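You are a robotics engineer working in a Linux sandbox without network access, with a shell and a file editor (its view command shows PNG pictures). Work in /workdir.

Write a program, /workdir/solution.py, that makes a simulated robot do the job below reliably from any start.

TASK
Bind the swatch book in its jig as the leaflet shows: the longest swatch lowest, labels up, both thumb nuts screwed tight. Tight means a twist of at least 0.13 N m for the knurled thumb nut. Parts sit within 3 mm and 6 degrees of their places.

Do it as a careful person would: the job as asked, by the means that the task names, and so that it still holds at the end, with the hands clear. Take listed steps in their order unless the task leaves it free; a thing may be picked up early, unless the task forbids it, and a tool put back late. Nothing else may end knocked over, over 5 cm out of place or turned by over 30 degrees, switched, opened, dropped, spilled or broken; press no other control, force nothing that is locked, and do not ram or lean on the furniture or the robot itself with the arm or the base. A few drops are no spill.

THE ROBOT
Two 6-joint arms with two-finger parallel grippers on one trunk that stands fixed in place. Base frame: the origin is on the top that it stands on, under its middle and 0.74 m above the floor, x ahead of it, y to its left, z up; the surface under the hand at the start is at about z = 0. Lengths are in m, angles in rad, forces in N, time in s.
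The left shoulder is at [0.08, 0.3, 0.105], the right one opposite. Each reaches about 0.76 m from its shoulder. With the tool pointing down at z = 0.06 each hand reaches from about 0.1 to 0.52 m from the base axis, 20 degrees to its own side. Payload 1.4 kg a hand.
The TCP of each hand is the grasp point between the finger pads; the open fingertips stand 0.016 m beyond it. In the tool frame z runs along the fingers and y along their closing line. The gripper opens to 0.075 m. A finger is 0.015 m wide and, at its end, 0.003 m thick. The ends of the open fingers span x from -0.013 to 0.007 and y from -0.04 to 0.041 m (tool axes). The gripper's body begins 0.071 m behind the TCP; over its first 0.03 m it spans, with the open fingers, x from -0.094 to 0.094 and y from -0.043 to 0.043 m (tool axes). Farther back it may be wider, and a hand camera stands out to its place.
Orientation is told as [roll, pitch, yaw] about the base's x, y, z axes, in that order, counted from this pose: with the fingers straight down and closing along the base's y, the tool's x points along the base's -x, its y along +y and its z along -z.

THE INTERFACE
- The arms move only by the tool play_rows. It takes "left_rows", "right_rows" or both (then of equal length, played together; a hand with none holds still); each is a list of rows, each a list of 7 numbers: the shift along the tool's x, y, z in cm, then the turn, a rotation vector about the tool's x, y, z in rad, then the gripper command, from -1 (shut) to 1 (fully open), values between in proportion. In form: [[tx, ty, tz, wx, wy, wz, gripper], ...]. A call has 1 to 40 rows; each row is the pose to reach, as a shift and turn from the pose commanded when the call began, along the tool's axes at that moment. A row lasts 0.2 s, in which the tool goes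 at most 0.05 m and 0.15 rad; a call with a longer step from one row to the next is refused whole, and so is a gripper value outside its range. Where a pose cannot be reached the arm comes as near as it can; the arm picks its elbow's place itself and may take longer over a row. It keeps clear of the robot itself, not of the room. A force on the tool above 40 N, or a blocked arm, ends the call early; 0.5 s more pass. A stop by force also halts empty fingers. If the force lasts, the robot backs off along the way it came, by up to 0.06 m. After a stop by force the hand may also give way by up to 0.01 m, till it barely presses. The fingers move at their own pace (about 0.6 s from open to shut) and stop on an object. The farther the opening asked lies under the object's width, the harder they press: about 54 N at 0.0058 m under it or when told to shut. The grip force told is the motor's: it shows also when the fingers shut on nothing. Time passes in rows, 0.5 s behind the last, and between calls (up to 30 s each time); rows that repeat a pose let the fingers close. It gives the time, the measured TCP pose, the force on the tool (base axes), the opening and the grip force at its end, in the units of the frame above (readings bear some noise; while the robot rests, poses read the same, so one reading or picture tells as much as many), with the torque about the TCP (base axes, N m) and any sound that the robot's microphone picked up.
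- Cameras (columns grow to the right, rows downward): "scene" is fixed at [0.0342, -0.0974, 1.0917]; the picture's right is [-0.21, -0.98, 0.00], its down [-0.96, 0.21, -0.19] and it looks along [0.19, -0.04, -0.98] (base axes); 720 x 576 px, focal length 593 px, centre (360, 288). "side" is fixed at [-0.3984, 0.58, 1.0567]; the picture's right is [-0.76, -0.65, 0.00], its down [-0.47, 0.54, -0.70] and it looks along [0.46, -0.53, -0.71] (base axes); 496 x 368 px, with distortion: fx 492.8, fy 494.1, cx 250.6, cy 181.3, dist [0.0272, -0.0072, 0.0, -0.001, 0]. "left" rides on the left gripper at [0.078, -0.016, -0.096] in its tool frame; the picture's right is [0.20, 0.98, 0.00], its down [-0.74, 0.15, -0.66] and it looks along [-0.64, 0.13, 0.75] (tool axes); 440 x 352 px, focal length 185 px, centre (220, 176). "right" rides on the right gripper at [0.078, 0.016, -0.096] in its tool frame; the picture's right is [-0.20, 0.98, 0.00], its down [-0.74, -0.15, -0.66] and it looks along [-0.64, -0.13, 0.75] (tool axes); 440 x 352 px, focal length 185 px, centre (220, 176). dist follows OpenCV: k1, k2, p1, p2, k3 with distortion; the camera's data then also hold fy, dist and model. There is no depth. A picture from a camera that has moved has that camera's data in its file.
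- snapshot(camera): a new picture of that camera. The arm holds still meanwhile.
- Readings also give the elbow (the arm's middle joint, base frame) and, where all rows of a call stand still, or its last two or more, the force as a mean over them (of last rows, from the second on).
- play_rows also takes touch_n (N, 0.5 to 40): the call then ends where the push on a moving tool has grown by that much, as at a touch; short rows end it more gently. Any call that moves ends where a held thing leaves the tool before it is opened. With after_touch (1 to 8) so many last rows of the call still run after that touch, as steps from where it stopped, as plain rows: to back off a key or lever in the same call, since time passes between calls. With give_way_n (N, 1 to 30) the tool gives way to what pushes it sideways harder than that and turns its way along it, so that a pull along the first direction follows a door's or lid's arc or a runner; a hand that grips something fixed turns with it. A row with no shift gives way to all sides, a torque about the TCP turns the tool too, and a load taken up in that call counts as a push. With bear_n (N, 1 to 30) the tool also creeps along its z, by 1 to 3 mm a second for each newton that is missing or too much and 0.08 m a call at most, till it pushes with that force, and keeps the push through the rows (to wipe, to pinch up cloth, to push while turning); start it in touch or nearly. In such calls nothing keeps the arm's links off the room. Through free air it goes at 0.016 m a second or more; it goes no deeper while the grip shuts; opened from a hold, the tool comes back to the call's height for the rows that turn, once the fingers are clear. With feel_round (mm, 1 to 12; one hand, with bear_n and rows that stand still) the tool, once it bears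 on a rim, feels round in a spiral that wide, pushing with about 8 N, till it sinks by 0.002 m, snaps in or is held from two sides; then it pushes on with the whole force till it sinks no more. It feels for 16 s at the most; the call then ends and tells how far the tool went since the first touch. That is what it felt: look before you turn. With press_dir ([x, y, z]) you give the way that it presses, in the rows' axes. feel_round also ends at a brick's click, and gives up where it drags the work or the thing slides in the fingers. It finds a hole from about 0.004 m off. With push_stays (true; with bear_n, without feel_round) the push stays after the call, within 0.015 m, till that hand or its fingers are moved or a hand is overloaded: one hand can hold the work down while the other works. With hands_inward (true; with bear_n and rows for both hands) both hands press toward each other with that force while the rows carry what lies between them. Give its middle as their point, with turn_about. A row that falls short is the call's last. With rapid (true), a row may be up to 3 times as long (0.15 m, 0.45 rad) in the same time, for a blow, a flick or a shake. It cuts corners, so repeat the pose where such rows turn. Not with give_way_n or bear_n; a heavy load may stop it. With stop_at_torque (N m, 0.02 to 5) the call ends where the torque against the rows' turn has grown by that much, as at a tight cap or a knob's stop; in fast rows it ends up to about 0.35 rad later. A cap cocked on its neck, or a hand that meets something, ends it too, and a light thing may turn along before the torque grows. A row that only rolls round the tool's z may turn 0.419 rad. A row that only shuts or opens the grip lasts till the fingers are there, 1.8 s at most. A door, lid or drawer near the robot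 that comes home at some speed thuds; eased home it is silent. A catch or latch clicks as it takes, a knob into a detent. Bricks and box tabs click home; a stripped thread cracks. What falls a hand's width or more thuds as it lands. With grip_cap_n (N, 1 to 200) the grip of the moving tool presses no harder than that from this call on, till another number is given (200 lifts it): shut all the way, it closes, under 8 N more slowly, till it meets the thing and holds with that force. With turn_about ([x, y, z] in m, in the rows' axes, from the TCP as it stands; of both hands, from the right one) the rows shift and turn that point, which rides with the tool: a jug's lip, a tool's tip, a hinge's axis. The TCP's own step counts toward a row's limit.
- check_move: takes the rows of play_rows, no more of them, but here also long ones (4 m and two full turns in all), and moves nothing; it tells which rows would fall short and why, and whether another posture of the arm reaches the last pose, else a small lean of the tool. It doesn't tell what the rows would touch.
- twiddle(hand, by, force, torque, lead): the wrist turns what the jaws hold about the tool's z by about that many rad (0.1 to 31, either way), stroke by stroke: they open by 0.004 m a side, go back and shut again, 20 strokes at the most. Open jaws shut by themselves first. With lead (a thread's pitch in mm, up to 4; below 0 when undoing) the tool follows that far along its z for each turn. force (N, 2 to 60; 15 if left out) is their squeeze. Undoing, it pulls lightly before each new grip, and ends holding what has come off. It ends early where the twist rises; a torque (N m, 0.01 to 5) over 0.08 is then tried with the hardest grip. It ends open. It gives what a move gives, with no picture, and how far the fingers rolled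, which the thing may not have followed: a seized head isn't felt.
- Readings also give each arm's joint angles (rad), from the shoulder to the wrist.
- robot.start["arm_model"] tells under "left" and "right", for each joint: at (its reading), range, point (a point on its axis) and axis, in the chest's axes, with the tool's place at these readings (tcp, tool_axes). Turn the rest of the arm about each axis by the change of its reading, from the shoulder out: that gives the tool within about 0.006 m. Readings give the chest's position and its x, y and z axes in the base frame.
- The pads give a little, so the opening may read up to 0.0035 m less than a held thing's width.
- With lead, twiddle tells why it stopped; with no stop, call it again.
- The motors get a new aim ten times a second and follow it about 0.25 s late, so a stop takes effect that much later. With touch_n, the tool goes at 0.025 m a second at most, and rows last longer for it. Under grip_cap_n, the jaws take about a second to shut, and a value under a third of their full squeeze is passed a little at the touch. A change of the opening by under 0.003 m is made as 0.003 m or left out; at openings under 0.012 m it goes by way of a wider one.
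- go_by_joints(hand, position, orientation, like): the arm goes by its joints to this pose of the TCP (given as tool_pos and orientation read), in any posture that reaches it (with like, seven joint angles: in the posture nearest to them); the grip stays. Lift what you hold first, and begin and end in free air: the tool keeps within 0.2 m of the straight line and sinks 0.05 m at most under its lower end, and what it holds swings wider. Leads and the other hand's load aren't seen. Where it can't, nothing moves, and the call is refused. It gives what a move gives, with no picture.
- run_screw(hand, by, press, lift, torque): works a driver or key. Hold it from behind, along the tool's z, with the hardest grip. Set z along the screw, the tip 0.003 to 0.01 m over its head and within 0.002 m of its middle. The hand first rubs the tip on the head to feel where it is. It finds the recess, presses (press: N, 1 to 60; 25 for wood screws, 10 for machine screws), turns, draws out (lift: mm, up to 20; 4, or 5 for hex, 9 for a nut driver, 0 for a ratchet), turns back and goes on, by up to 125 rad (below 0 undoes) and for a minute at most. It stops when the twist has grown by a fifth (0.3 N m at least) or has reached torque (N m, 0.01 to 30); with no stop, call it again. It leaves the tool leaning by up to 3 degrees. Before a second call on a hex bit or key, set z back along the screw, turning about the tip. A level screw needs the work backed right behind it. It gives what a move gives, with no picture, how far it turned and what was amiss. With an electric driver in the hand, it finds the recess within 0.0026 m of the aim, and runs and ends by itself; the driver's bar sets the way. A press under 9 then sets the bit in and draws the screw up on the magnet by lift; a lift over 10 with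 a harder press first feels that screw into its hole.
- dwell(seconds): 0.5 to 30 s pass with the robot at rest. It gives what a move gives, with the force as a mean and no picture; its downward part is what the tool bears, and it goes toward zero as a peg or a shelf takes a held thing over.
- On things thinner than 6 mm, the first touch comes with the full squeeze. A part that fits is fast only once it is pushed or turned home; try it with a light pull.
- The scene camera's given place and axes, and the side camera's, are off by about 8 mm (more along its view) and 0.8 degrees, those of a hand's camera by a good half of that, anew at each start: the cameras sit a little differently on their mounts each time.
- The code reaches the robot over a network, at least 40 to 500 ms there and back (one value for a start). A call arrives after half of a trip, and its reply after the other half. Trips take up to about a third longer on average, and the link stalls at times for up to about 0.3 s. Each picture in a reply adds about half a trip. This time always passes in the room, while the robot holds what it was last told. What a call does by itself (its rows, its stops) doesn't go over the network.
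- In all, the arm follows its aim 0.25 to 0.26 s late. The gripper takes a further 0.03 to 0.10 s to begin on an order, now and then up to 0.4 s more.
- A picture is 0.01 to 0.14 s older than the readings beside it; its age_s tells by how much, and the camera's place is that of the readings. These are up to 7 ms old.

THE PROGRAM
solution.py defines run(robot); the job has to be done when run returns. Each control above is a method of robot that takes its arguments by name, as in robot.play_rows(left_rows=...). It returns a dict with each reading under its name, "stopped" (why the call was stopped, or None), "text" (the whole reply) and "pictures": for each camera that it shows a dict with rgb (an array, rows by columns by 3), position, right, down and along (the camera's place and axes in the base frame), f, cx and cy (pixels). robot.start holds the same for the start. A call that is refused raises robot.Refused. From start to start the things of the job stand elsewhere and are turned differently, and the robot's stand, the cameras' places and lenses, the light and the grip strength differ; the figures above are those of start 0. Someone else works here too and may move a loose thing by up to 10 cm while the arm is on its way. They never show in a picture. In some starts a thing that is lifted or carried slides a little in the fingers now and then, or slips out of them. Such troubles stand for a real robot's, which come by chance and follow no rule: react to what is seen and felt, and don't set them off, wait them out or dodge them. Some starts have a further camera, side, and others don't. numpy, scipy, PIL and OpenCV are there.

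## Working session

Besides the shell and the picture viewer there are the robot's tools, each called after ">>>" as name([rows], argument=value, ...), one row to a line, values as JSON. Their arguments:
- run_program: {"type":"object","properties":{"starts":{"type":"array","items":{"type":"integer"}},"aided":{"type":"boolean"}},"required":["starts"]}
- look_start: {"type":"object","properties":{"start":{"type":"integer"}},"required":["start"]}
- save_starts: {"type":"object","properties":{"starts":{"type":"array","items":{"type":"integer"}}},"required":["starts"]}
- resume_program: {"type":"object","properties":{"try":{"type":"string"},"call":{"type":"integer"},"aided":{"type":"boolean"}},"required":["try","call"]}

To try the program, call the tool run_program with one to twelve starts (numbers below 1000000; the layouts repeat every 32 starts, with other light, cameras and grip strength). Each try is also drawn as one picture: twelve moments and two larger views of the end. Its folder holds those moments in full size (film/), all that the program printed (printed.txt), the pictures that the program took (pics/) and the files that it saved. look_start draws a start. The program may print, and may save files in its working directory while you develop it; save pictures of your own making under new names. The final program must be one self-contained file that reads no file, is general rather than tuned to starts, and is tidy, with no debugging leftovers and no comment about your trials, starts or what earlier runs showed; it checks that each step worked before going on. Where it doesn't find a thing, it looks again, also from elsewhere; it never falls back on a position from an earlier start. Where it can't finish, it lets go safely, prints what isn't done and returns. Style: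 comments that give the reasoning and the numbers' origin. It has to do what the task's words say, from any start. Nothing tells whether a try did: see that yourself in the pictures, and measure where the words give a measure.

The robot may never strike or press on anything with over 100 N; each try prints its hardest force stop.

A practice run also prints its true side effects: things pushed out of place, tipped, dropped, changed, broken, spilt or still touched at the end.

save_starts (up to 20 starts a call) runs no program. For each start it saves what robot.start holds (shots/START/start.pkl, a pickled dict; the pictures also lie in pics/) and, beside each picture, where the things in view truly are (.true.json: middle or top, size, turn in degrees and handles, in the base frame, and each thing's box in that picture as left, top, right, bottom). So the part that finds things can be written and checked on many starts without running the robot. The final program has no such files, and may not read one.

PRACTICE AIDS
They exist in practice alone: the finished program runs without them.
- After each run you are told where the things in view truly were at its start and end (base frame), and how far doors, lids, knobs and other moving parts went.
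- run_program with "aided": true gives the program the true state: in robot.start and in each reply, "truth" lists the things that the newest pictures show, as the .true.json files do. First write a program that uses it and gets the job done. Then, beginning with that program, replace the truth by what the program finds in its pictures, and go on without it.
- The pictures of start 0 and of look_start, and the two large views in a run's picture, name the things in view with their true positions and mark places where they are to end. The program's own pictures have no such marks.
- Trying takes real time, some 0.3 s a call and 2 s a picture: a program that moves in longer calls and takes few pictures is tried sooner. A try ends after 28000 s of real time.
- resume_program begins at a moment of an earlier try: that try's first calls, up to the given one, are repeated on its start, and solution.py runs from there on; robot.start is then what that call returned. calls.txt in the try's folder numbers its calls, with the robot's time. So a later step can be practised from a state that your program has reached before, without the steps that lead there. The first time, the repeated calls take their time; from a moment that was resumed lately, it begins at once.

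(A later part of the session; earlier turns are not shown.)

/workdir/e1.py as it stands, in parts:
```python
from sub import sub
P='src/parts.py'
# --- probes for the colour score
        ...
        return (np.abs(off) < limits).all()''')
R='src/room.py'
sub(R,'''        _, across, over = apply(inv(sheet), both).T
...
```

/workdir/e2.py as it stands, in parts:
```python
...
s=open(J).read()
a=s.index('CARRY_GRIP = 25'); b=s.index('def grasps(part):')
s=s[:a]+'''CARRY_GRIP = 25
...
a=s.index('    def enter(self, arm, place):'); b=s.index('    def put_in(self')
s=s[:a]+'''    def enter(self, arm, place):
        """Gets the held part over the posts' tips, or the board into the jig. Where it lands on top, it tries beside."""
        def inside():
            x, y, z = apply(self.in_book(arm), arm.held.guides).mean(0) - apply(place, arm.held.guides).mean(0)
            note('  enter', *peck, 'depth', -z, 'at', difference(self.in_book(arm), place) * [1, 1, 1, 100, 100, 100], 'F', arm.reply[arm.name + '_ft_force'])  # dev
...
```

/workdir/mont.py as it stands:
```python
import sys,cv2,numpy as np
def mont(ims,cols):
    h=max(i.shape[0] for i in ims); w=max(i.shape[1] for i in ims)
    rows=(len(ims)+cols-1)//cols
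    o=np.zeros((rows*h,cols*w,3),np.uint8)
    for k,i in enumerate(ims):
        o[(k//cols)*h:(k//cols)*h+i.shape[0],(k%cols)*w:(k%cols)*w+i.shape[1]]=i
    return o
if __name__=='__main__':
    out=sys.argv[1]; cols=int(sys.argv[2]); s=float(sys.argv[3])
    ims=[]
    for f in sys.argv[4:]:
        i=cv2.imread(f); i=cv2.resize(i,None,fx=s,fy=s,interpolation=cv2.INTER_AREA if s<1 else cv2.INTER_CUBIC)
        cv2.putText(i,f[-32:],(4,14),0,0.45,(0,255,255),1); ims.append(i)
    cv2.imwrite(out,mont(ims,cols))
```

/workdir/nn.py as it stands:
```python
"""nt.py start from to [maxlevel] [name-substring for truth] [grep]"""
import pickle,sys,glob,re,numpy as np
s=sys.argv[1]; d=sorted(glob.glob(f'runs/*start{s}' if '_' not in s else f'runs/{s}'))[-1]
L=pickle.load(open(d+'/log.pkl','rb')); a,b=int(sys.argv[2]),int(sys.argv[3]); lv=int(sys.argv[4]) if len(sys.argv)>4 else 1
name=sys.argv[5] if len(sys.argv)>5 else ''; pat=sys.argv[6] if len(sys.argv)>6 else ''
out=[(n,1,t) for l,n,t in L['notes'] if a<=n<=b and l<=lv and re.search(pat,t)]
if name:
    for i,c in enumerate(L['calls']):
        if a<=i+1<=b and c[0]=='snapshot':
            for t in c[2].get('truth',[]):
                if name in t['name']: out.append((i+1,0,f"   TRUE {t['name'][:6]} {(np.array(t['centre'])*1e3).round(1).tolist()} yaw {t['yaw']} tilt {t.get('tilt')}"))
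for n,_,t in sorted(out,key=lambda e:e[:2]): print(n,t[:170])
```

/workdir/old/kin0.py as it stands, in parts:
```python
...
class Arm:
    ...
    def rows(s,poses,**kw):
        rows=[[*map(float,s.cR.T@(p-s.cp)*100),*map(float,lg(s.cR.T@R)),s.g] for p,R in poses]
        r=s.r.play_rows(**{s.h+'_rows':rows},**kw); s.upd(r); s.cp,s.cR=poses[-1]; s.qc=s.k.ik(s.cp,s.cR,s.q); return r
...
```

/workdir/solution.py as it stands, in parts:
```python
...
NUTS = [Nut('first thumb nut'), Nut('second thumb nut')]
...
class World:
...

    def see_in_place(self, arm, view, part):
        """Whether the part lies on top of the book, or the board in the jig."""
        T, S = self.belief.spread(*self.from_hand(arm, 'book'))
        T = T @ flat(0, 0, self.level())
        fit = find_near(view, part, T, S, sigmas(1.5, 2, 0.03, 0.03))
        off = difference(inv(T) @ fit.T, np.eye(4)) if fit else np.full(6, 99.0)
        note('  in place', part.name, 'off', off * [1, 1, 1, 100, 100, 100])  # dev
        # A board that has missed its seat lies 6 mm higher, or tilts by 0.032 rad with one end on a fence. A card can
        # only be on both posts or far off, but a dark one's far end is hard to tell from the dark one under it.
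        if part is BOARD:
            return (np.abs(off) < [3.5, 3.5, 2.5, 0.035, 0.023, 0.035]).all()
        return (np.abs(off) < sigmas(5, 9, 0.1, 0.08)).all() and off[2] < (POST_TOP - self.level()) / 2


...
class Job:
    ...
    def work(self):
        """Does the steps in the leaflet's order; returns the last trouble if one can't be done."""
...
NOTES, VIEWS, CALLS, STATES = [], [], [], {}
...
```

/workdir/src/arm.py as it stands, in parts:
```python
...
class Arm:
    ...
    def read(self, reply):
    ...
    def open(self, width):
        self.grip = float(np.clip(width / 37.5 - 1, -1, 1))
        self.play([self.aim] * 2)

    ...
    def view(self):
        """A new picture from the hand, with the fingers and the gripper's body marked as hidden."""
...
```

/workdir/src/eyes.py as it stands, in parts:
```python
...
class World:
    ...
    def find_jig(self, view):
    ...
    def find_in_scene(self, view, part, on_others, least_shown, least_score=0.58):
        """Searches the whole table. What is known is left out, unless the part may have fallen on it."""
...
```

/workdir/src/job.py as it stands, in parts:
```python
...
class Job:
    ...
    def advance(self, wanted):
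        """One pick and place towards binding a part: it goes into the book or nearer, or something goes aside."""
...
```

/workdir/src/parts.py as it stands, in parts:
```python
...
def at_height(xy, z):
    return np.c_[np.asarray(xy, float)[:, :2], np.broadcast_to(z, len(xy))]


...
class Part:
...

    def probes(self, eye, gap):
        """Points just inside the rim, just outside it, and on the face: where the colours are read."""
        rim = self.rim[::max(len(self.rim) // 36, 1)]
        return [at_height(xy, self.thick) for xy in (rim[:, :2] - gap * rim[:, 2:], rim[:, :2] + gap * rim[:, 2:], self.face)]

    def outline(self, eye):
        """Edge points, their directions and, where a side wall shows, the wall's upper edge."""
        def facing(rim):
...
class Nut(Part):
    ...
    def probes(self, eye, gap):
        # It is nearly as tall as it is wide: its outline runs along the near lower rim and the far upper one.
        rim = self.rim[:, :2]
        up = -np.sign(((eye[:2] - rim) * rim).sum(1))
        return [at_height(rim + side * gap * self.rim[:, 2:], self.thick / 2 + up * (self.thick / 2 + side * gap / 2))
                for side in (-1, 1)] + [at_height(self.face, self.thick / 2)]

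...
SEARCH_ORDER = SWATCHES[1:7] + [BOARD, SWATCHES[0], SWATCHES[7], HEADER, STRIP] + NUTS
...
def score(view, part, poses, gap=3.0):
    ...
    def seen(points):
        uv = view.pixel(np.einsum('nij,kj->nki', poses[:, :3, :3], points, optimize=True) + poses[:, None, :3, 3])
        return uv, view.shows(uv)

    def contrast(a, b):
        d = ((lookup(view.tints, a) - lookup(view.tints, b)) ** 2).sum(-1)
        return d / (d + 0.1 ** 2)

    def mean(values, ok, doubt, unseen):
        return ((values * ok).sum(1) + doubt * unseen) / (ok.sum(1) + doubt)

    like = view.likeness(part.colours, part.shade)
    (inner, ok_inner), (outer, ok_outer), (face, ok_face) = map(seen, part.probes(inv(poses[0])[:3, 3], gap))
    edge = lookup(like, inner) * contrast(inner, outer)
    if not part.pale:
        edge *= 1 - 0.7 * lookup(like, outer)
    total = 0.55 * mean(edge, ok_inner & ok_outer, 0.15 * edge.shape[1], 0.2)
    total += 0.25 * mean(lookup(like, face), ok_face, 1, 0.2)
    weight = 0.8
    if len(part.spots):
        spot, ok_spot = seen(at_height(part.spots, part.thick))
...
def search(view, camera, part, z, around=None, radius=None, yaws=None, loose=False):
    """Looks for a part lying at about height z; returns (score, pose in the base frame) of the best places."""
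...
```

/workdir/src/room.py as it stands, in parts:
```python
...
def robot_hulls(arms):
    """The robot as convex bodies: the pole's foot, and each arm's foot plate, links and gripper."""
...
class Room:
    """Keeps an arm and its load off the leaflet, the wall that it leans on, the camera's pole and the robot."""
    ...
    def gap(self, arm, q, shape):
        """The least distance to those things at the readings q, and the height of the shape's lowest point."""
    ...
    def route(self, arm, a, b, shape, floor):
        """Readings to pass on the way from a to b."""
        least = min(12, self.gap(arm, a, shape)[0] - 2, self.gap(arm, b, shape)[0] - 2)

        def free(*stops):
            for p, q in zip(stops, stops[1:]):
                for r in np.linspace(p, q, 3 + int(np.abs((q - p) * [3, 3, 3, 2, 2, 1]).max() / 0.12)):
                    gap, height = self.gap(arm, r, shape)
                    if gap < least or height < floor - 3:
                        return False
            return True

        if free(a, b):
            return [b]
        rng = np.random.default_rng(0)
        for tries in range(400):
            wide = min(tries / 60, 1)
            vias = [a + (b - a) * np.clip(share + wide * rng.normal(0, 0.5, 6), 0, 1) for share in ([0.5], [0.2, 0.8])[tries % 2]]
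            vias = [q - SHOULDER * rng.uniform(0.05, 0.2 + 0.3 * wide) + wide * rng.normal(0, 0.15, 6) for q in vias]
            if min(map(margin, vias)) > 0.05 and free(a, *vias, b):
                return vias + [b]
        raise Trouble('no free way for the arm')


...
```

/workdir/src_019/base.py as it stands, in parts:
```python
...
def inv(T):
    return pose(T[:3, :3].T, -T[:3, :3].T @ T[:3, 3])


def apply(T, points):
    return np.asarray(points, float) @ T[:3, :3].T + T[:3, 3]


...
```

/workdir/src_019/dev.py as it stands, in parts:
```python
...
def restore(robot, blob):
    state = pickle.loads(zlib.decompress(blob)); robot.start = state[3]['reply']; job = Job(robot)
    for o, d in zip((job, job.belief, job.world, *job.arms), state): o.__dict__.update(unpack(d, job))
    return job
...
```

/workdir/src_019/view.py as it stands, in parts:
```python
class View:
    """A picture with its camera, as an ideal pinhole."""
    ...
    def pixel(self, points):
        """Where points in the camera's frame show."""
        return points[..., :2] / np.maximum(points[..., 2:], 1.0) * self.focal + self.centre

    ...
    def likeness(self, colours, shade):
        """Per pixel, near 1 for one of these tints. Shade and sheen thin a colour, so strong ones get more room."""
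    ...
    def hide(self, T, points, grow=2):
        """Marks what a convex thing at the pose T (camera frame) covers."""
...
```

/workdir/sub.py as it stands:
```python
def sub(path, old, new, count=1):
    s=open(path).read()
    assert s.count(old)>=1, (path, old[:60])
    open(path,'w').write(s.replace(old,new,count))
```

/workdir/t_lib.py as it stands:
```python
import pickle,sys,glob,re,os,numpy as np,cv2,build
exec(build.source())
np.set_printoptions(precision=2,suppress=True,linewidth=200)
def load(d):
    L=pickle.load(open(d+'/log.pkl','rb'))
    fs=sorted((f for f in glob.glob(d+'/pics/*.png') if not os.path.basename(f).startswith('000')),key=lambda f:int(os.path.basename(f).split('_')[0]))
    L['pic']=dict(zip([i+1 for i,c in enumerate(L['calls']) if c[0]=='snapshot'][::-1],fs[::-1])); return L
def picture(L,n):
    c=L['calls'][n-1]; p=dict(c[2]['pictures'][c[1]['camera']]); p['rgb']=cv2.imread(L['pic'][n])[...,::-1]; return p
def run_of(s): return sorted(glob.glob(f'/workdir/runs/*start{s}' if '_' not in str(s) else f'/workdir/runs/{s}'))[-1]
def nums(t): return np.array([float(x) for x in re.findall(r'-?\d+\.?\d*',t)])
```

```bash
cd /workdir && python nn.py 80 22 42 2 back | cut -c1-190; python nn.py 67 490 505 2 | cut -c1-190
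```

```text
23    TRUE back b [404.0, 138.0, 25.0] yaw -17.0 tilt 0
23   find back board score 0.83 0.82 agree 0.94 0.85 off [3.7 2.4 -0.78 0.89 0.07 0.44]
24    go [17.8 -45.3 227.4 -273.8 2.3 6.7] miss [-1.19 1.17 -0.15 3.2 2.5 1.97] lead [5.8 -35.0 18.4 -21.1 17.3 16.0]
25    TRUE back b [404.0, 138.0, 25.0] yaw -17.0 tilt 0
25   find back board score 0.78 0.77 agree 0.77 0.77 off [1.38 1.28 -0.98 0.41 0.30 0.05]
26    go [2.7 51.9 3.1 -2.8 1.26 3.3] miss [-0.26 5.2 4.2 -6.7 -1.40 0.18] lead [6.6 31.6 18.5 -23.4 15.6 14.7]
27    TRUE back b [404.0, 138.0, 25.0] yaw -17.0 tilt 0
27   find back board score 0.74 0.72 agree 0.79 0.80 off [0.55 0.52 -0.80 0.39 0.17 0.22]
27   trim [-0.44 -0.73 -0.44 -0.79] h 9.8
28    go [0.00 27.1 0.00 0.00 0.00 0.00] miss [-1.77 -2.4 -0.32 1.80 -3.9 -0.32] lead [-0.55 28.0 -7.0 5.0 0.09 -1.27]
29    go [0.00 7.0 0.00 0.00 0.00 0.00] miss [-1.35 -7.1 0.17 -1.88 0.24 -1.07] lead [-0.55 28.0 -7.0 5.0 0.09 -1.27]
29   down, short 1.27
30   shut 59.2 24.5
31    TRUE back b [404.0, 138.0, 25.0] yaw -17.0 tilt 0
31   find back board score 0.71 0.68 agree 0.91 0.91 off [0.31 -0.01 -0.37 -0.36 0.00 0.20]
31   held [-40.6 -0.01 15.4] [0.00 -0.17 -0.19] 0.38
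32    go [-0.00 -15.0 -28.7 43.7 0.00 -0.00] miss [0.42 5.6 -10.7 10.5 0.19 0.17] lead [-0.55 -35.9 -29.5 28.6 0.09 -1.27]
33    go [-0.42 -50.4 -155.8 200.9 -0.19 -0.17] miss [-1.18 -6.1 -7.2 11.6 1.13 0.14] lead [-0.55 -35.9 -29.5 28.6 0.09 -1.27]
33 TROUBLE no free way for the arm
35    go [-0.29 9.3 -8.1 -8.0 -0.42 0.45] miss [1.61 11.1 -9.9 0.12 0.19 -0.69] lead [-0.55 28.0 -24.4 -18.7 0.09 -1.27]
36    TRUE back b [408.0, 137.0, 94.0] yaw -17.0 tilt 0
36   find back board score 0.72 0.70 agree 0.93 0.93 off [0.48 0.00 -0.37 -0.27 0.23 -0.02]
36   held [-40.7 -0.01 15.5] [0.13 -0.06 -0.18] 0.81
37    go [-1.34 28.7 206.9 -257.6 0.73 -0.73] miss [-4.7 1.13 -0.56 5.1 -1.55 0.41] lead [-7.9 20.2 15.5 -18.8 0.09 -1.27]
38    go [0.00 13.4 0.00 0.00 0.00 0.00] miss [2.2 -3.4 1.10 0.07 -0.15 0.41] lead [1.09 19.5 -0.80 -0.90 0.09 -1.27]
39    go [0.00 14.3 0.00 0.00 0.00 0.00] miss [1.06 -4.1 0.26 -1.15 0.22 0.39] lead [1.09 19.5 -0.80 -0.90 0.09 -1.27]
40    go [0.00 15.5 0.00 0.00 0.00 0.00] miss [0.47 -11.4 0.65 -0.36 -0.16 -0.32] lead [1.09 19.5 -0.80 -0.90 0.09 -1.27]
40   laid [405.7 187.6 0.03] depth 4.0
41    go [0.00 0.00 0.00 0.00 0.00 0.00] miss [0.88 -2.4 -1.94 1.75 0.13 -0.38] lead [1.09 -6.1 -0.80 -0.90 0.09 -1.27]
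42 PICK back board left cost 0.84 G -42.1 -10.0 flip True
490    go [2.3 -10.6 -195.0 203.0 -2.1 1.75] miss [-2.7 -8.7 2.9 -2.2 -1.71 -3.6] lead [3.5 -34.5 -20.0 20.0 -12.2 11.8]
491    go [-896.2 -852.0 761.0 -12.2 -158.7 1387.9] miss [0.45 -10.8 -4.2 -20.8 5.2 -3.1] lead [-3.5 -28.4 15.3 -22.7 -11.0 15.4]
492    go [-2950.5 10.8 4.2 20.8 -5.2 3.1] miss [9.9 9.7 38.0 11.5 -19.0 12.2] lead [-3.8 22.3 18.2 21.6 -14.6 17.5]
493    go [-9.9 646.7 -768.0 -38.0 19.0 -12.2] miss [-14.6 -9.0 -1.13 2.5 -1.68 -20.7] lead [-10.8 15.6 -22.1 -8.2 11.3 -16.7]
494    go [0.00 -649.8 745.8 21.2 -0.67 -5.3] miss [-2.4 19.2 -21.0 6.4 -3.5 -2.3] lead [2.4 -2.0 3.3 13.5 -3.4 -7.0]
495    go [-2621.6 -19.2 21.0 -6.4 3.5 2.3] miss [9.8 -1.81 0.18 -8.3 -7.0 9.1] lead [-2.0 -15.4 18.0 -18.9 7.2 3.0]
496    go [-9.8 686.3 -396.3 15.4 -40.2 -267.7] miss [-3.2 -2.3 12.0 10.4 5.6 2.1] lead [-8.8 15.7 -9.4 9.1 -14.0 -5.3]
498   find jig score 0.72 0.72 agree 1.00 1.00 off [-0.39 -0.07 0.32 0.35 0.07 -0.19]
498   jig True 3.2
498   posts 0.65 6.0 [0.04 0.78 -0.05 -0.00 -0.00 0.10]
499    go [-2.6 -22.4 15.2 -38.5 -5.3 -1.60] miss [0.72 15.7 -3.0 8.4 0.37 2.5] lead [-6.6 -14.2 17.9 -13.1 -17.9 -6.8]
500   find jig score 0.72 0.71 agree 0.98 0.98 off [-0.37 -0.11 0.50 -0.13 0.32 -0.03]
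500   jig True 4.0
500   posts 0.67 6.4 [0.04 0.82 -0.05 -0.00 -0.00 -0.00]
501    go [-0.00 -5.6 -39.8 45.4 -0.00 -0.00] miss [0.54 6.1 -9.5 -2.0 1.19 -0.16] lead [-0.16 -25.2 -17.8 2.0 -1.99 -3.7]
502    go [-0.54 -2.4 37.9 -30.0 -1.19 0.16] miss [0.34 1.75 -8.4 9.2 -0.64 -0.40] lead [-0.16 -25.2 19.9 -19.0 -18.1 -3.7]
502 TROUBLE no free way for the arm
503    go [0.00 -675.6 393.0 -10.2 47.4 257.3] miss [5.2 0.77 1.20 -24.7 -1.80 -3.2] lead [-0.16 -26.9 25.8 -25.4 14.1 2.0]
504    go [2616.9 -0.77 -1.20 24.7 1.80 3.2] miss [-1.76 -13.3 -3.9 -8.6 7.1 7.2] lead [6.7 -5.1 -17.8 2.0 15.4 4.3]
505    go [1.76 669.7 -726.0 -17.8 -7.1 -7.2] miss [3.3 3.6 -3.4 1.32 2.5 -4.9] lead [8.0 17.3 -15.1 -8.2 -17.7 -9.3]
```

```bash
cd /workdir && ls runs/019_start80 | head -20; cat build.py; cat > replay.py <<'E'
"""Replays a logged try through a saved build: replay(run, source, key) runs till the first Trouble after call `after`."""
import sys,pickle,glob,os,cv2,numpy as np,types
from t_lib import load,picture,run_of
class Stop(Exception): pass
def module(path):
    m=types.ModuleType('sol'); exec(open(path).read(),m.__dict__); return m
class Fake:
    class Refused(Exception): pass
    def __init__(s,L,n,until): s.L,s.n,s.until,s.start=L,n,until,L['start']
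    def __getattr__(s,name):
        def call(**kw):
            if s.n>=s.until: raise Stop()
            c=s.L['calls'][s.n]; s.n+=1
            assert c[0]==name,(s.n,c[0],name)
            if 'refused' in c[2]: raise s.Refused(c[2]['refused'])
            if name=='snapshot': return dict(c[2],pictures={kw['camera']:picture(s.L,s.n)})
            return c[2]
        return call
def replay(S,L,key,until):
    robot=Fake(L,L['states'][key][0],until); job=S.restore(robot,L['states'][key][1]); return job
E
python - <<'E'
import re
src=''.join(open(f'/workdir/src_019/{n}.py').read() for n in 'base view parts belief arm room eyes job dev'.split())
open('/workdir/sol_019.py','w').write(src)
E
cat > t_route2.py <<'E'
from replay import *
S=module('sol_019.py'); L=load(run_of(80)); job=replay(S,L,0,33)
old=S.Room.route
def route(self,arm,a,b,shape,floor):
    print(a,b,floor,[tuple(np.round(self.gap(arm,q,shape)).astype(int).tolist()) for q in np.linspace(a,b,9)])
    return old(self,arm,a,b,shape,floor)
S.Room.route=route
try: job.advance(S.BOARD)
except (Stop,S.Trouble) as e: print(repr(e))
E
python t_route2.py
```

```text
calls.txt
film
film.png
log.pkl
notes.txt
pics
printed.txt
solution.py
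import sys
MODS=('base','view','parts','belief','arm','room','eyes','job')
def source(dev=True):
    s=''.join(open(f'/workdir/src/{n}.py').read() for n in MODS+(('dev',) if dev else ()))
    return s if dev else ''.join(l for l in s.splitlines(True) if not l.rstrip().endswith('# dev'))
if __name__=='__main__':
    s=source('final' not in sys.argv)
    if 'resume' in sys.argv:
        import pickle,zlib,base64
        k=sys.argv.index('resume'); key=sys.argv[k+2]
        call,blob=pickle.load(open(f'runs/{sys.argv[k+1]}/log.pkl','rb'))['states'][int(key) if key.isdigit() else key]
        s+=f"import zlib, base64\nBLOB = base64.b64decode({base64.b64encode(blob)!r})\nBASE[0] = {call}\ndef real_run(robot):\n    job = restore(robot, BLOB); print(job.work()); [job.park(a) for a in job.arms]\n"
        print('resume at call',call)
    for extra in sys.argv[1:]:
        if extra.endswith('.py'): s+=open(extra).read()
    compile(s,'solution.py','exec'); open('/workdir/solution.py','w').write(s); print(len(s.splitlines()),'lines')
[-0.59 -0.22  0.31  1.41 -0.01 -0.01] [-0.93  0.75 -0.74  1.42 -0.   -0.93] 95.6 [(58, 142), (74, 149), (83, 153), (95, 152), (108, 148), (115, 140), (119, 128), (128, 114), (142, 96)]
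[-0.98  0.87 -0.86  1.42 -0.02 -1.  ] [-0.33  0.37 -0.05  1.19 -0.02 -1.64] 70.07573822856526 [(130, 68), (149, 71), (129, 73), (113, 74), (101, 75), (94, 75), (84, 74), (77, 72), (73, 69)]
[-0.32  0.36 -0.02  1.18 -0.03 -1.63] [-0.97  0.86 -0.84  1.43 -0.03 -1.  ] 67.57877917732898 [(71, 64), (60, 68), (49, 71), (50, 72), (56, 73), (64, 73), (77, 71), (93, 69), (112, 65)]
Trouble('no free way for the arm')
```

```bash
cd /workdir && python - <<'E'
from sub import sub
sub('src/room.py','''        least = min(12, self.gap(arm, a, shape)[0] - 2, self.gap(arm, b, shape)[0] - 2)
''','''        least, floor = np.min([(14, floor), self.gap(arm, a, shape), self.gap(arm, b, shape)], axis=0) - [2, 3]
''')
sub('src/room.py','''height < floor - 3:''','''height < floor:''')
E
python build.py; cat > t_nut.py <<'E'
from replay import *
import copy
N=module('solution.py')
for s in sys.argv[1:]:
    S=module('sol_019.py'); L=load(run_of(s)); job=replay(S,L,11,len(L['calls'])); old=S.find_near; rows=[]
    def find_near(view,part,T,C,slack,least=0.45):
        fit=old(view,part,T,C,slack,least)
        if part in S.NUTS:
            kind=sys._getframe(1).f_code.co_name
            if kind!='see_in_place':
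                N.NOTES.clear(); new=N.find_near(view,N.NUTS[0],T,C,slack,least)
                rows.append((kind[4:],job.robot.n,fit is not None,new is not None,getattr(fit,'score',0),getattr(new,'score',0),N.NOTES[-1][2][22:70] if N.NOTES else ''))
        return fit
    S.find_near=find_near
    try: job.work()
    except Stop: pass
    except AssertionError as e: print('diverged',e)
    for kind in ('lying','held'):
        r=[x for x in rows if x[0]==kind]
        print(s,kind,len(r),'old ok',sum(x[2] for x in r),'new ok',sum(x[3] for x in r),'new scores',np.round(sorted(x[5] for x in r),2)[:12])
        for x in r:
            if not x[3]: print('    ',x[1],x[6])
E
(python t_nut.py 78 65 64 69 87 > o1.txt 2>&1 &  python t_nut.py 80 66 68 74 90 > o2.txt 2>&1; wait); cat o1.txt o2.txt
```

```text
1976 lines
78 lying 7 old ok 4 new ok 6 new scores [0.   0.67 0.68 0.69 0.7  0.82 0.82]
     654  score 0.64 0.26 agree 0.60 0.43 off [-2.2 -0.46
78 held 0 old ok 0 new ok 0 new scores []
65 lying 13 old ok 13 new ok 13 new scores [0.75 0.76 0.76 0.76 0.77 0.77 0.78 0.78 0.79 0.79 0.79 0.79]
65 held 15 old ok 11 new ok 15 new scores [0.68 0.71 0.71 0.74 0.74 0.74 0.74 0.74 0.75 0.75 0.75 0.75]
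64 lying 12 old ok 12 new ok 12 new scores [0.76 0.77 0.78 0.78 0.78 0.78 0.79 0.8  0.81 0.82 0.82 0.82]
64 held 16 old ok 16 new ok 16 new scores [0.7  0.71 0.72 0.74 0.74 0.75 0.76 0.76 0.76 0.76 0.76 0.77]
69 lying 11 old ok 11 new ok 11 new scores [0.77 0.77 0.78 0.79 0.79 0.79 0.79 0.8  0.8  0.81 0.81]
69 held 15 old ok 11 new ok 15 new scores [0.65 0.66 0.74 0.75 0.75 0.75 0.75 0.76 0.76 0.76 0.76 0.77]
87 lying 13 old ok 12 new ok 12 new scores [0.   0.74 0.75 0.75 0.76 0.77 0.78 0.79 0.79 0.8  0.81 0.81]
     736  score 0.14 0.12 agree 0.00 0.11 off [15.5 -41.0
87 held 10 old ok 8 new ok 10 new scores [0.56 0.73 0.73 0.75 0.75 0.76 0.76 0.76 0.77 0.77]
80 lying 29 old ok 28 new ok 28 new scores [0.   0.72 0.74 0.75 0.75 0.75 0.75 0.75 0.76 0.77 0.77 0.77]
     824  score 0.07 0.07 agree 0.02 0.09 off [-14.3 -0.8
80 held 23 old ok 13 new ok 23 new scores [0.6  0.6  0.66 0.66 0.67 0.67 0.69 0.69 0.7  0.7  0.71 0.71]
66 lying 10 old ok 10 new ok 10 new scores [0.77 0.77 0.77 0.77 0.77 0.77 0.77 0.78 0.78 0.79]
66 held 9 old ok 9 new ok 9 new scores [0.72 0.73 0.73 0.74 0.75 0.75 0.75 0.77 0.78]
68 lying 15 old ok 15 new ok 15 new scores [0.73 0.73 0.74 0.74 0.75 0.76 0.76 0.76 0.77 0.77 0.77 0.78]
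68 held 17 old ok 12 new ok 17 new scores [0.64 0.65 0.73 0.73 0.74 0.75 0.76 0.76 0.76 0.76 0.77 0.77]
74 lying 28 old ok 28 new ok 28 new scores [0.74 0.74 0.75 0.75 0.75 0.75 0.75 0.75 0.75 0.75 0.76 0.76]
74 held 43 old ok 31 new ok 43 new scores [0.53 0.53 0.55 0.57 0.62 0.63 0.68 0.7  0.71 0.71 0.71 0.71]
90 lying 10 old ok 10 new ok 10 new scores [0.76 0.77 0.77 0.77 0.77 0.77 0.78 0.79 0.8  0.8 ]
90 held 13 old ok 10 new ok 13 new scores [0.7  0.7  0.71 0.73 0.73 0.73 0.74 0.74 0.75 0.75 0.75 0.76]
```

```bash
cd /workdir && cat > t_scene.py <<'E'
from t_lib import *
import pickle as pk
class R:
    Refused=Exception
    def __init__(s,start): s.start=start
for d in sorted(glob.glob('runs/'+sys.argv[1]+'_*')):
    L=load(d); n=next(i+1 for i,c in enumerate(L['calls']) if c[0]=='snapshot' and c[1]['camera']=='scene')
    k=n-2
    while L['calls'][k][0]=='snapshot': k-=1
    J=Job(R(L['calls'][k][2])); w=J.world; v=View(picture(L,n),[]); NOTES.clear(); w.find_jig(v)
    for hull in robot_hulls(J.arms): v.hide(inv(J.belief['scene']), hull)
    for p in SEARCH_ORDER: w.find_in_scene(v,p,False,0.75)
    tr=[np.array(t['centre'][:2])*1e3 for t in L['calls'][n-1][2]['truth'] if 'nut' in t['name']]
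    print(d[-2:],'missing',[p.name for p in SEARCH_ORDER if p not in w.lying],'alikes',[p.name[:6] for p,_ in w.misses],[t.split('nut ')[1][:4] for _,_,t in NOTES if 'nut' in t],[round(min(np.linalg.norm(J.belief[p.name][:2,3]-t) for t in tr)) for p in NUTS if p in w.lying],flush=True)
E
python t_scene.py 019
```

```text
64 missing [] alikes ['black ', 'white ', 'first '] ['0.68', '0.66'] [5, 6]
65 missing [] alikes ['black ', 'white ', 'bindin', 'first '] ['0.74', '0.72'] [15, 14]
66 missing ['second thumb nut'] alikes ['white ', 'white ', 'white ', 'first '] ['0.65', '0.57'] [9]
67 missing [] alikes ['white ', 'white ', 'white ', 'white ', 'white ', 'first '] ['0.69', '0.69'] [15, 14]
68 missing [] alikes ['black ', 'black ', 'black ', 'black ', 'white ', 'white ', 'bindin', 'bindin', 'bindin', 'first '] ['0.61', '0.58'] [6, 4]
69 missing [] alikes ['black ', 'white ', 'white ', 'white ', 'white ', 'bindin', 'bindin', 'bindin', 'bindin', 'first '] ['0.77', '0.73'] [16, 15]
74 missing [] alikes ['black ', 'black ', 'black ', 'black ', 'white ', 'white ', 'bindin', 'bindin', 'first '] ['0.71', '0.66'] [12, 13]
75 missing [] alikes ['white ', 'white ', 'white ', 'bindin', 'bindin', 'first '] ['0.77', '0.76'] [12, 12]
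78 missing [] alikes ['white ', 'white ', 'white ', 'white ', 'white ', 'white ', 'first '] ['0.71', '0.70'] [9, 12]
80 missing ['second thumb nut'] alikes ['white ', 'white ', 'white ', 'bindin'] ['0.74', '0.41'] [20]
87 missing ['header card', 'binding strip'] alikes ['black ', 'black ', 'black ', 'black ', 'white ', 'white ', 'white ', 'white ', 'first '] ['0.77', '0.65'] [2, 2]
90 missing ['second thumb nut'] alikes ['white ', 'first '] ['0.63', '0.55'] [22]
```

```bash
cd /workdir && python - <<'E'
from sub import sub
P='src/parts.py'
sub(P,'''    def probes(self, eye, gap):
        """Points just inside the rim, just outside it, and on the face: where the colours are read."""''','''    def probes(self, poses, gap):
        """Points just inside the rim, just outside it, and on the face: where the colours are read."""''')
sub(P,'''    def probes(self, eye, gap):
        # It is nearly as tall as it is wide: its outline runs along the near lower rim and the far upper one.
        rim = self.rim[:, :2]
        up = -np.sign(((eye[:2] - rim) * rim).sum(1))
        return [at_height(rim + side * gap * self.rim[:, 2:], self.thick / 2 + up * (self.thick / 2 + side * gap / 2))
                for side in (-1, 1)] + [at_height(self.face, self.thick / 2)]
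''','''    def probes(self, poses, gap):
        # It is nearly as tall as it is wide: its outline runs along the near lower rim and the far upper one.
        eyes = -np.einsum('nji,nj->ni', poses[:, :3, :2], poses[:, :3, 3])
        up = np.sign(self.half - eyes @ self.rim[:, 2:].T)[..., None] * [0, 0, 1]
        return [at_height(self.rim[:, 2:] * (self.half + step), self.thick / 2) + up * (self.thick + step) / 2
                for step in (-gap, gap)] + [at_height(self.face, self.thick / 2)]
''')
sub(P,'''        uv = view.pixel(np.einsum('nij,kj->nki', poses[:, :3, :3], points, optimize=True) + poses[:, None, :3, 3])
''','''        turned = np.einsum('nij,kj->nki' if points.ndim == 2 else 'nij,nkj->nki', poses[:, :3, :3], points, optimize=True)
        uv = view.pixel(turned + poses[:, None, :3, 3])
''')
sub(P,'''part.probes(inv(poses[0])[:3, 3], gap)''','''part.probes(poses, gap)''')
E
python build.py; (python t_scene.py 019 | sed 's/alikes.*\] \[\(.0\)/[\1/' > o1.txt & python t_nut.py 78 80 > o2.txt; wait); cat o1.txt o2.txt
```

```text
1977 lines
64 missing [] ['0.68', '0.66'] [5, 6]
65 missing [] ['0.74', '0.72'] [15, 14]
66 missing ['second thumb nut'] ['0.65', '0.57'] [9]
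67 missing [] ['0.69', '0.69'] [15, 14]
68 missing [] ['0.61', '0.58'] [6, 4]
69 missing [] ['0.77', '0.73'] [16, 14]
74 missing [] ['0.71', '0.66'] [12, 13]
75 missing [] ['0.77', '0.76'] [12, 12]
78 missing [] ['0.71', '0.70'] [9, 12]
80 missing ['second thumb nut'] [20]
87 missing ['header card', 'binding strip'] ['0.77', '0.65'] [2, 2]
90 missing ['second thumb nut'] ['0.63', '0.55'] [22]
78 lying 7 old ok 4 new ok 6 new scores [0.   0.67 0.68 0.69 0.7  0.82 0.82]
     654  score 0.64 0.26 agree 0.60 0.43 off [-2.2 -0.46
78 held 0 old ok 0 new ok 0 new scores []
80 lying 29 old ok 28 new ok 28 new scores [0.   0.72 0.74 0.75 0.75 0.75 0.75 0.75 0.76 0.77 0.77 0.77]
     824  score 0.07 0.07 agree 0.02 0.03 off [-16.9 -0.8
80 held 23 old ok 13 new ok 23 new scores [0.6  0.6  0.66 0.66 0.67 0.67 0.69 0.69 0.7  0.7  0.7  0.71]
```

```bash
cd /workdir && cat > t_nut2.py <<'E'
from t_lib import *
from mont import mont
ims=[]
for s in (80,90,66,68,64,74):
    L=load(run_of(s)); n=next(i+1 for i,c in enumerate(L['calls']) if c[0]=='snapshot' and c[1]['camera']=='scene')
    v=View(picture(L,n),[]); nut=NUTS[0]
    for t in L['calls'][n-1][2]['truth']:
        if 'nut' in t['name']:
            f=search(v,v.T,nut,0,np.array(t['centre'])*1e3,40); sc,T=f[0]; P=(inv(v.T)@T)[None]
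            c=v.pixel(apply(P[0],[0,0,6])).round().astype(int); z=10
            im=cv2.resize(v.rgb[c[1]-12:c[1]+12,c[0]-12:c[0]+12,::-1].astype(np.uint8),None,fx=z,fy=z,interpolation=cv2.INTER_NEAREST)
            lk=cv2.resize((255*v.likeness(nut.colours,nut.shade)[c[1]-12:c[1]+12,c[0]-12:c[0]+12]).astype(np.uint8),None,fx=z,fy=z,interpolation=cv2.INTER_NEAREST)
            for pts,col in zip(nut.probes(P,2.5),((0,255,0),(0,0,255),(255,0,0))):
                for p in v.pixel(apply(P[0],pts.reshape(-1,3))): cv2.circle(im,tuple(((p-c+12.5)*z).astype(int)),2,col,-1)
            cv2.putText(im,f'{s} {sc:.2f}',(3,14),0,.5,(0,0,255),2); ims.append(np.vstack([im,np.dstack([lk]*3)]))
            print(s,round(sc,2),v.tints[c[1],c[0]])
cv2.imwrite('v/a.png',mont(ims,6))
E
python t_nut2.py
```

```text
80 0.75 [-0.41  0.23  0.96]Traceback (most recent call last):
  File "/workdir/t_nut2.py", line 9, in <module>
    f=search(v,v.T,nut,0,np.array(t['centre'])*1e3,40); sc,T=f[0]; P=(inv(v.T)@T)[None]
                                                             ~^^^
IndexError: list index out of range
```

View /workdir/v/a.png

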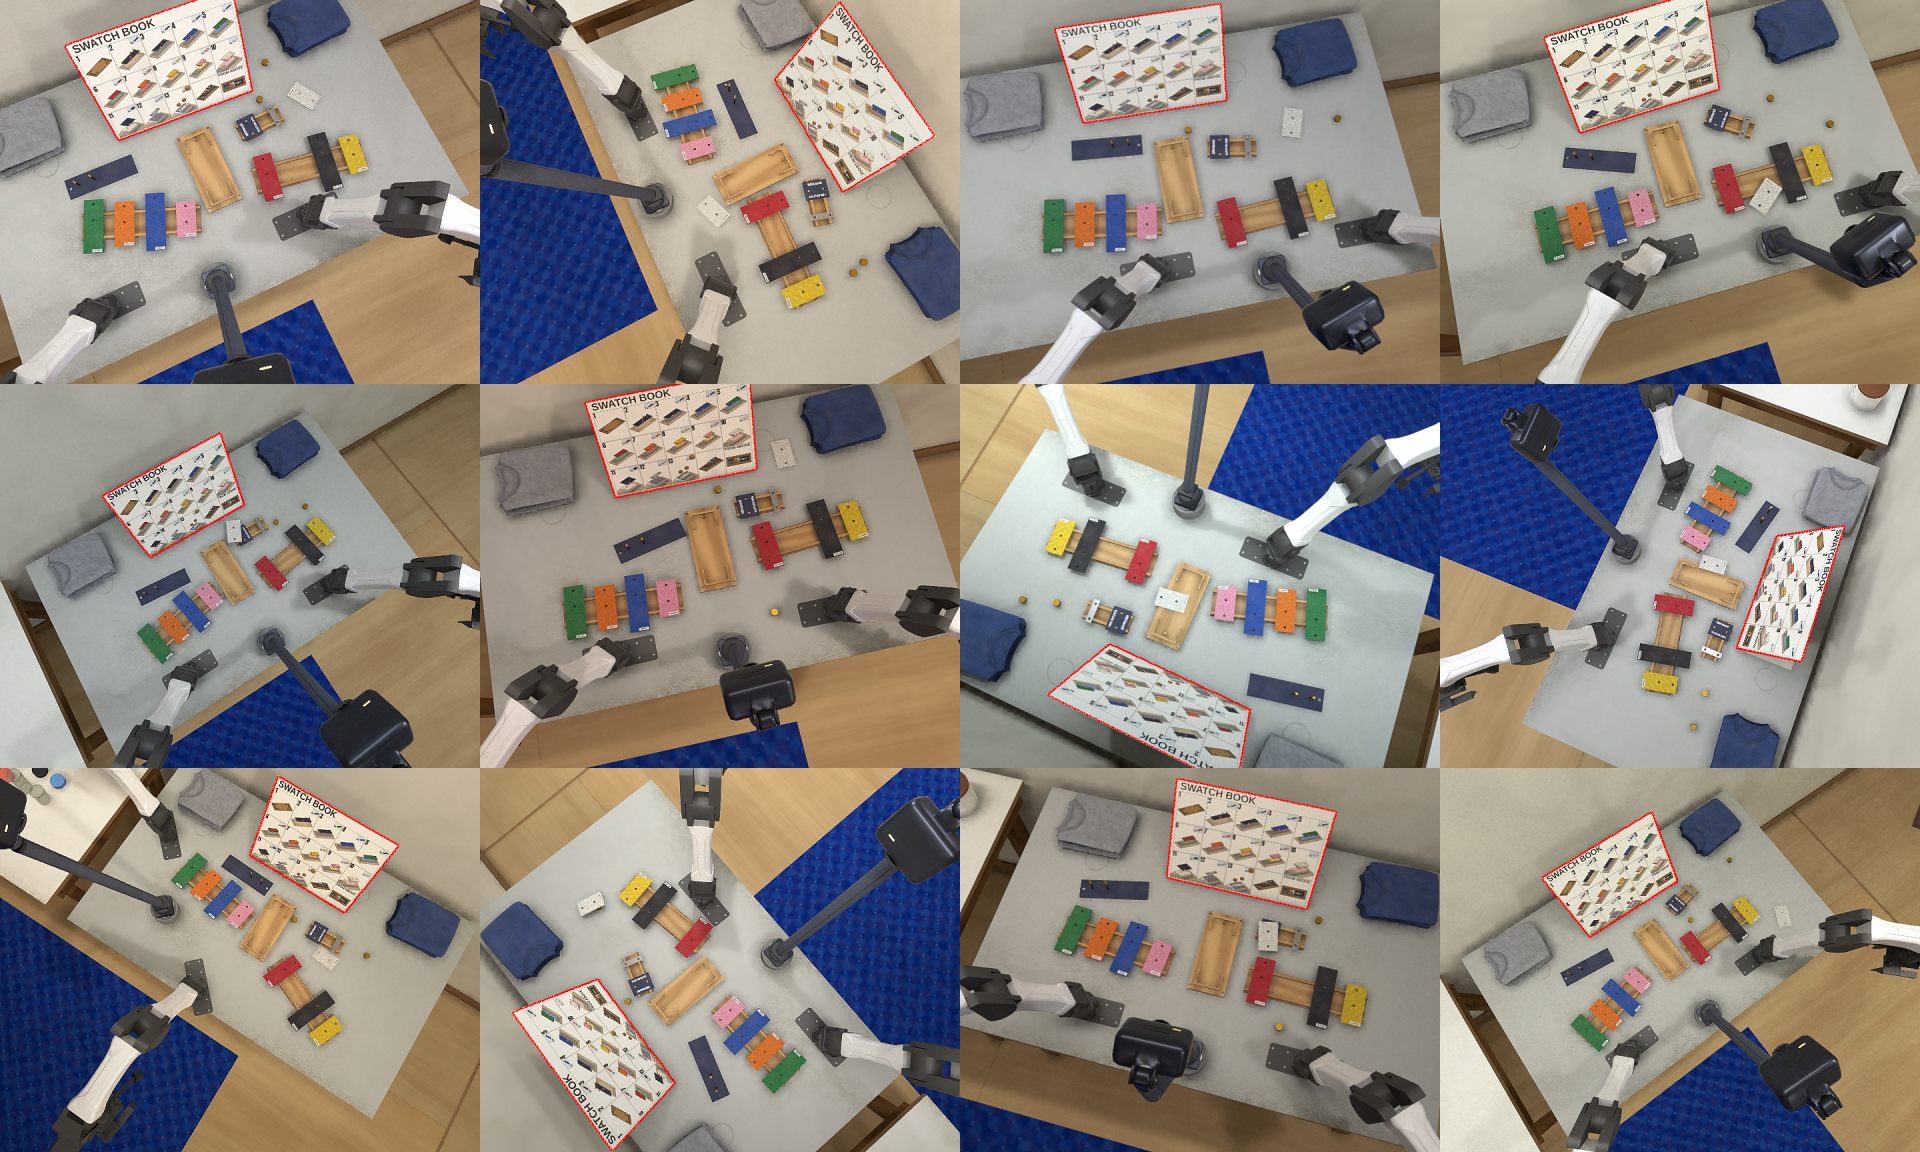

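```bash
cd /workdir && sed -i 's/f=search(v,v.T,nut,0,np.array(t\[.centre.\])\*1e3,40); sc,T=f\[0\]; P=(inv(v.T)@T)\[None\]/f=search(v,v.T,nut,0,np.array(t["centre"])*1e3,40)\n            if not f: continue\n            sc,T=f[0]; P=(inv(v.T)@T)[None]/; s/z=10/z=7/' t_nut2.py && python t_nut2.py
```

```text
80 0.75 [-0.41  0.23  0.96]
90 0.64 [-0.46  0.23  0.97]
90 0.56 [-0.66  0.26  0.91]
66 0.57 [-0.67  0.25  0.93]
66 0.65 [-0.43  0.25  0.95]
68 0.58 [-0.62  0.26  0.93]
68 0.6 [-0.51  0.24  0.88]
64 0.69 [-0.57  0.26  0.96]
64 0.67 [-0.62  0.27  0.95]
74 0.71 [-0.31  0.23  0.94]
74 0.66 [-0.44  0.23  0.93]
```

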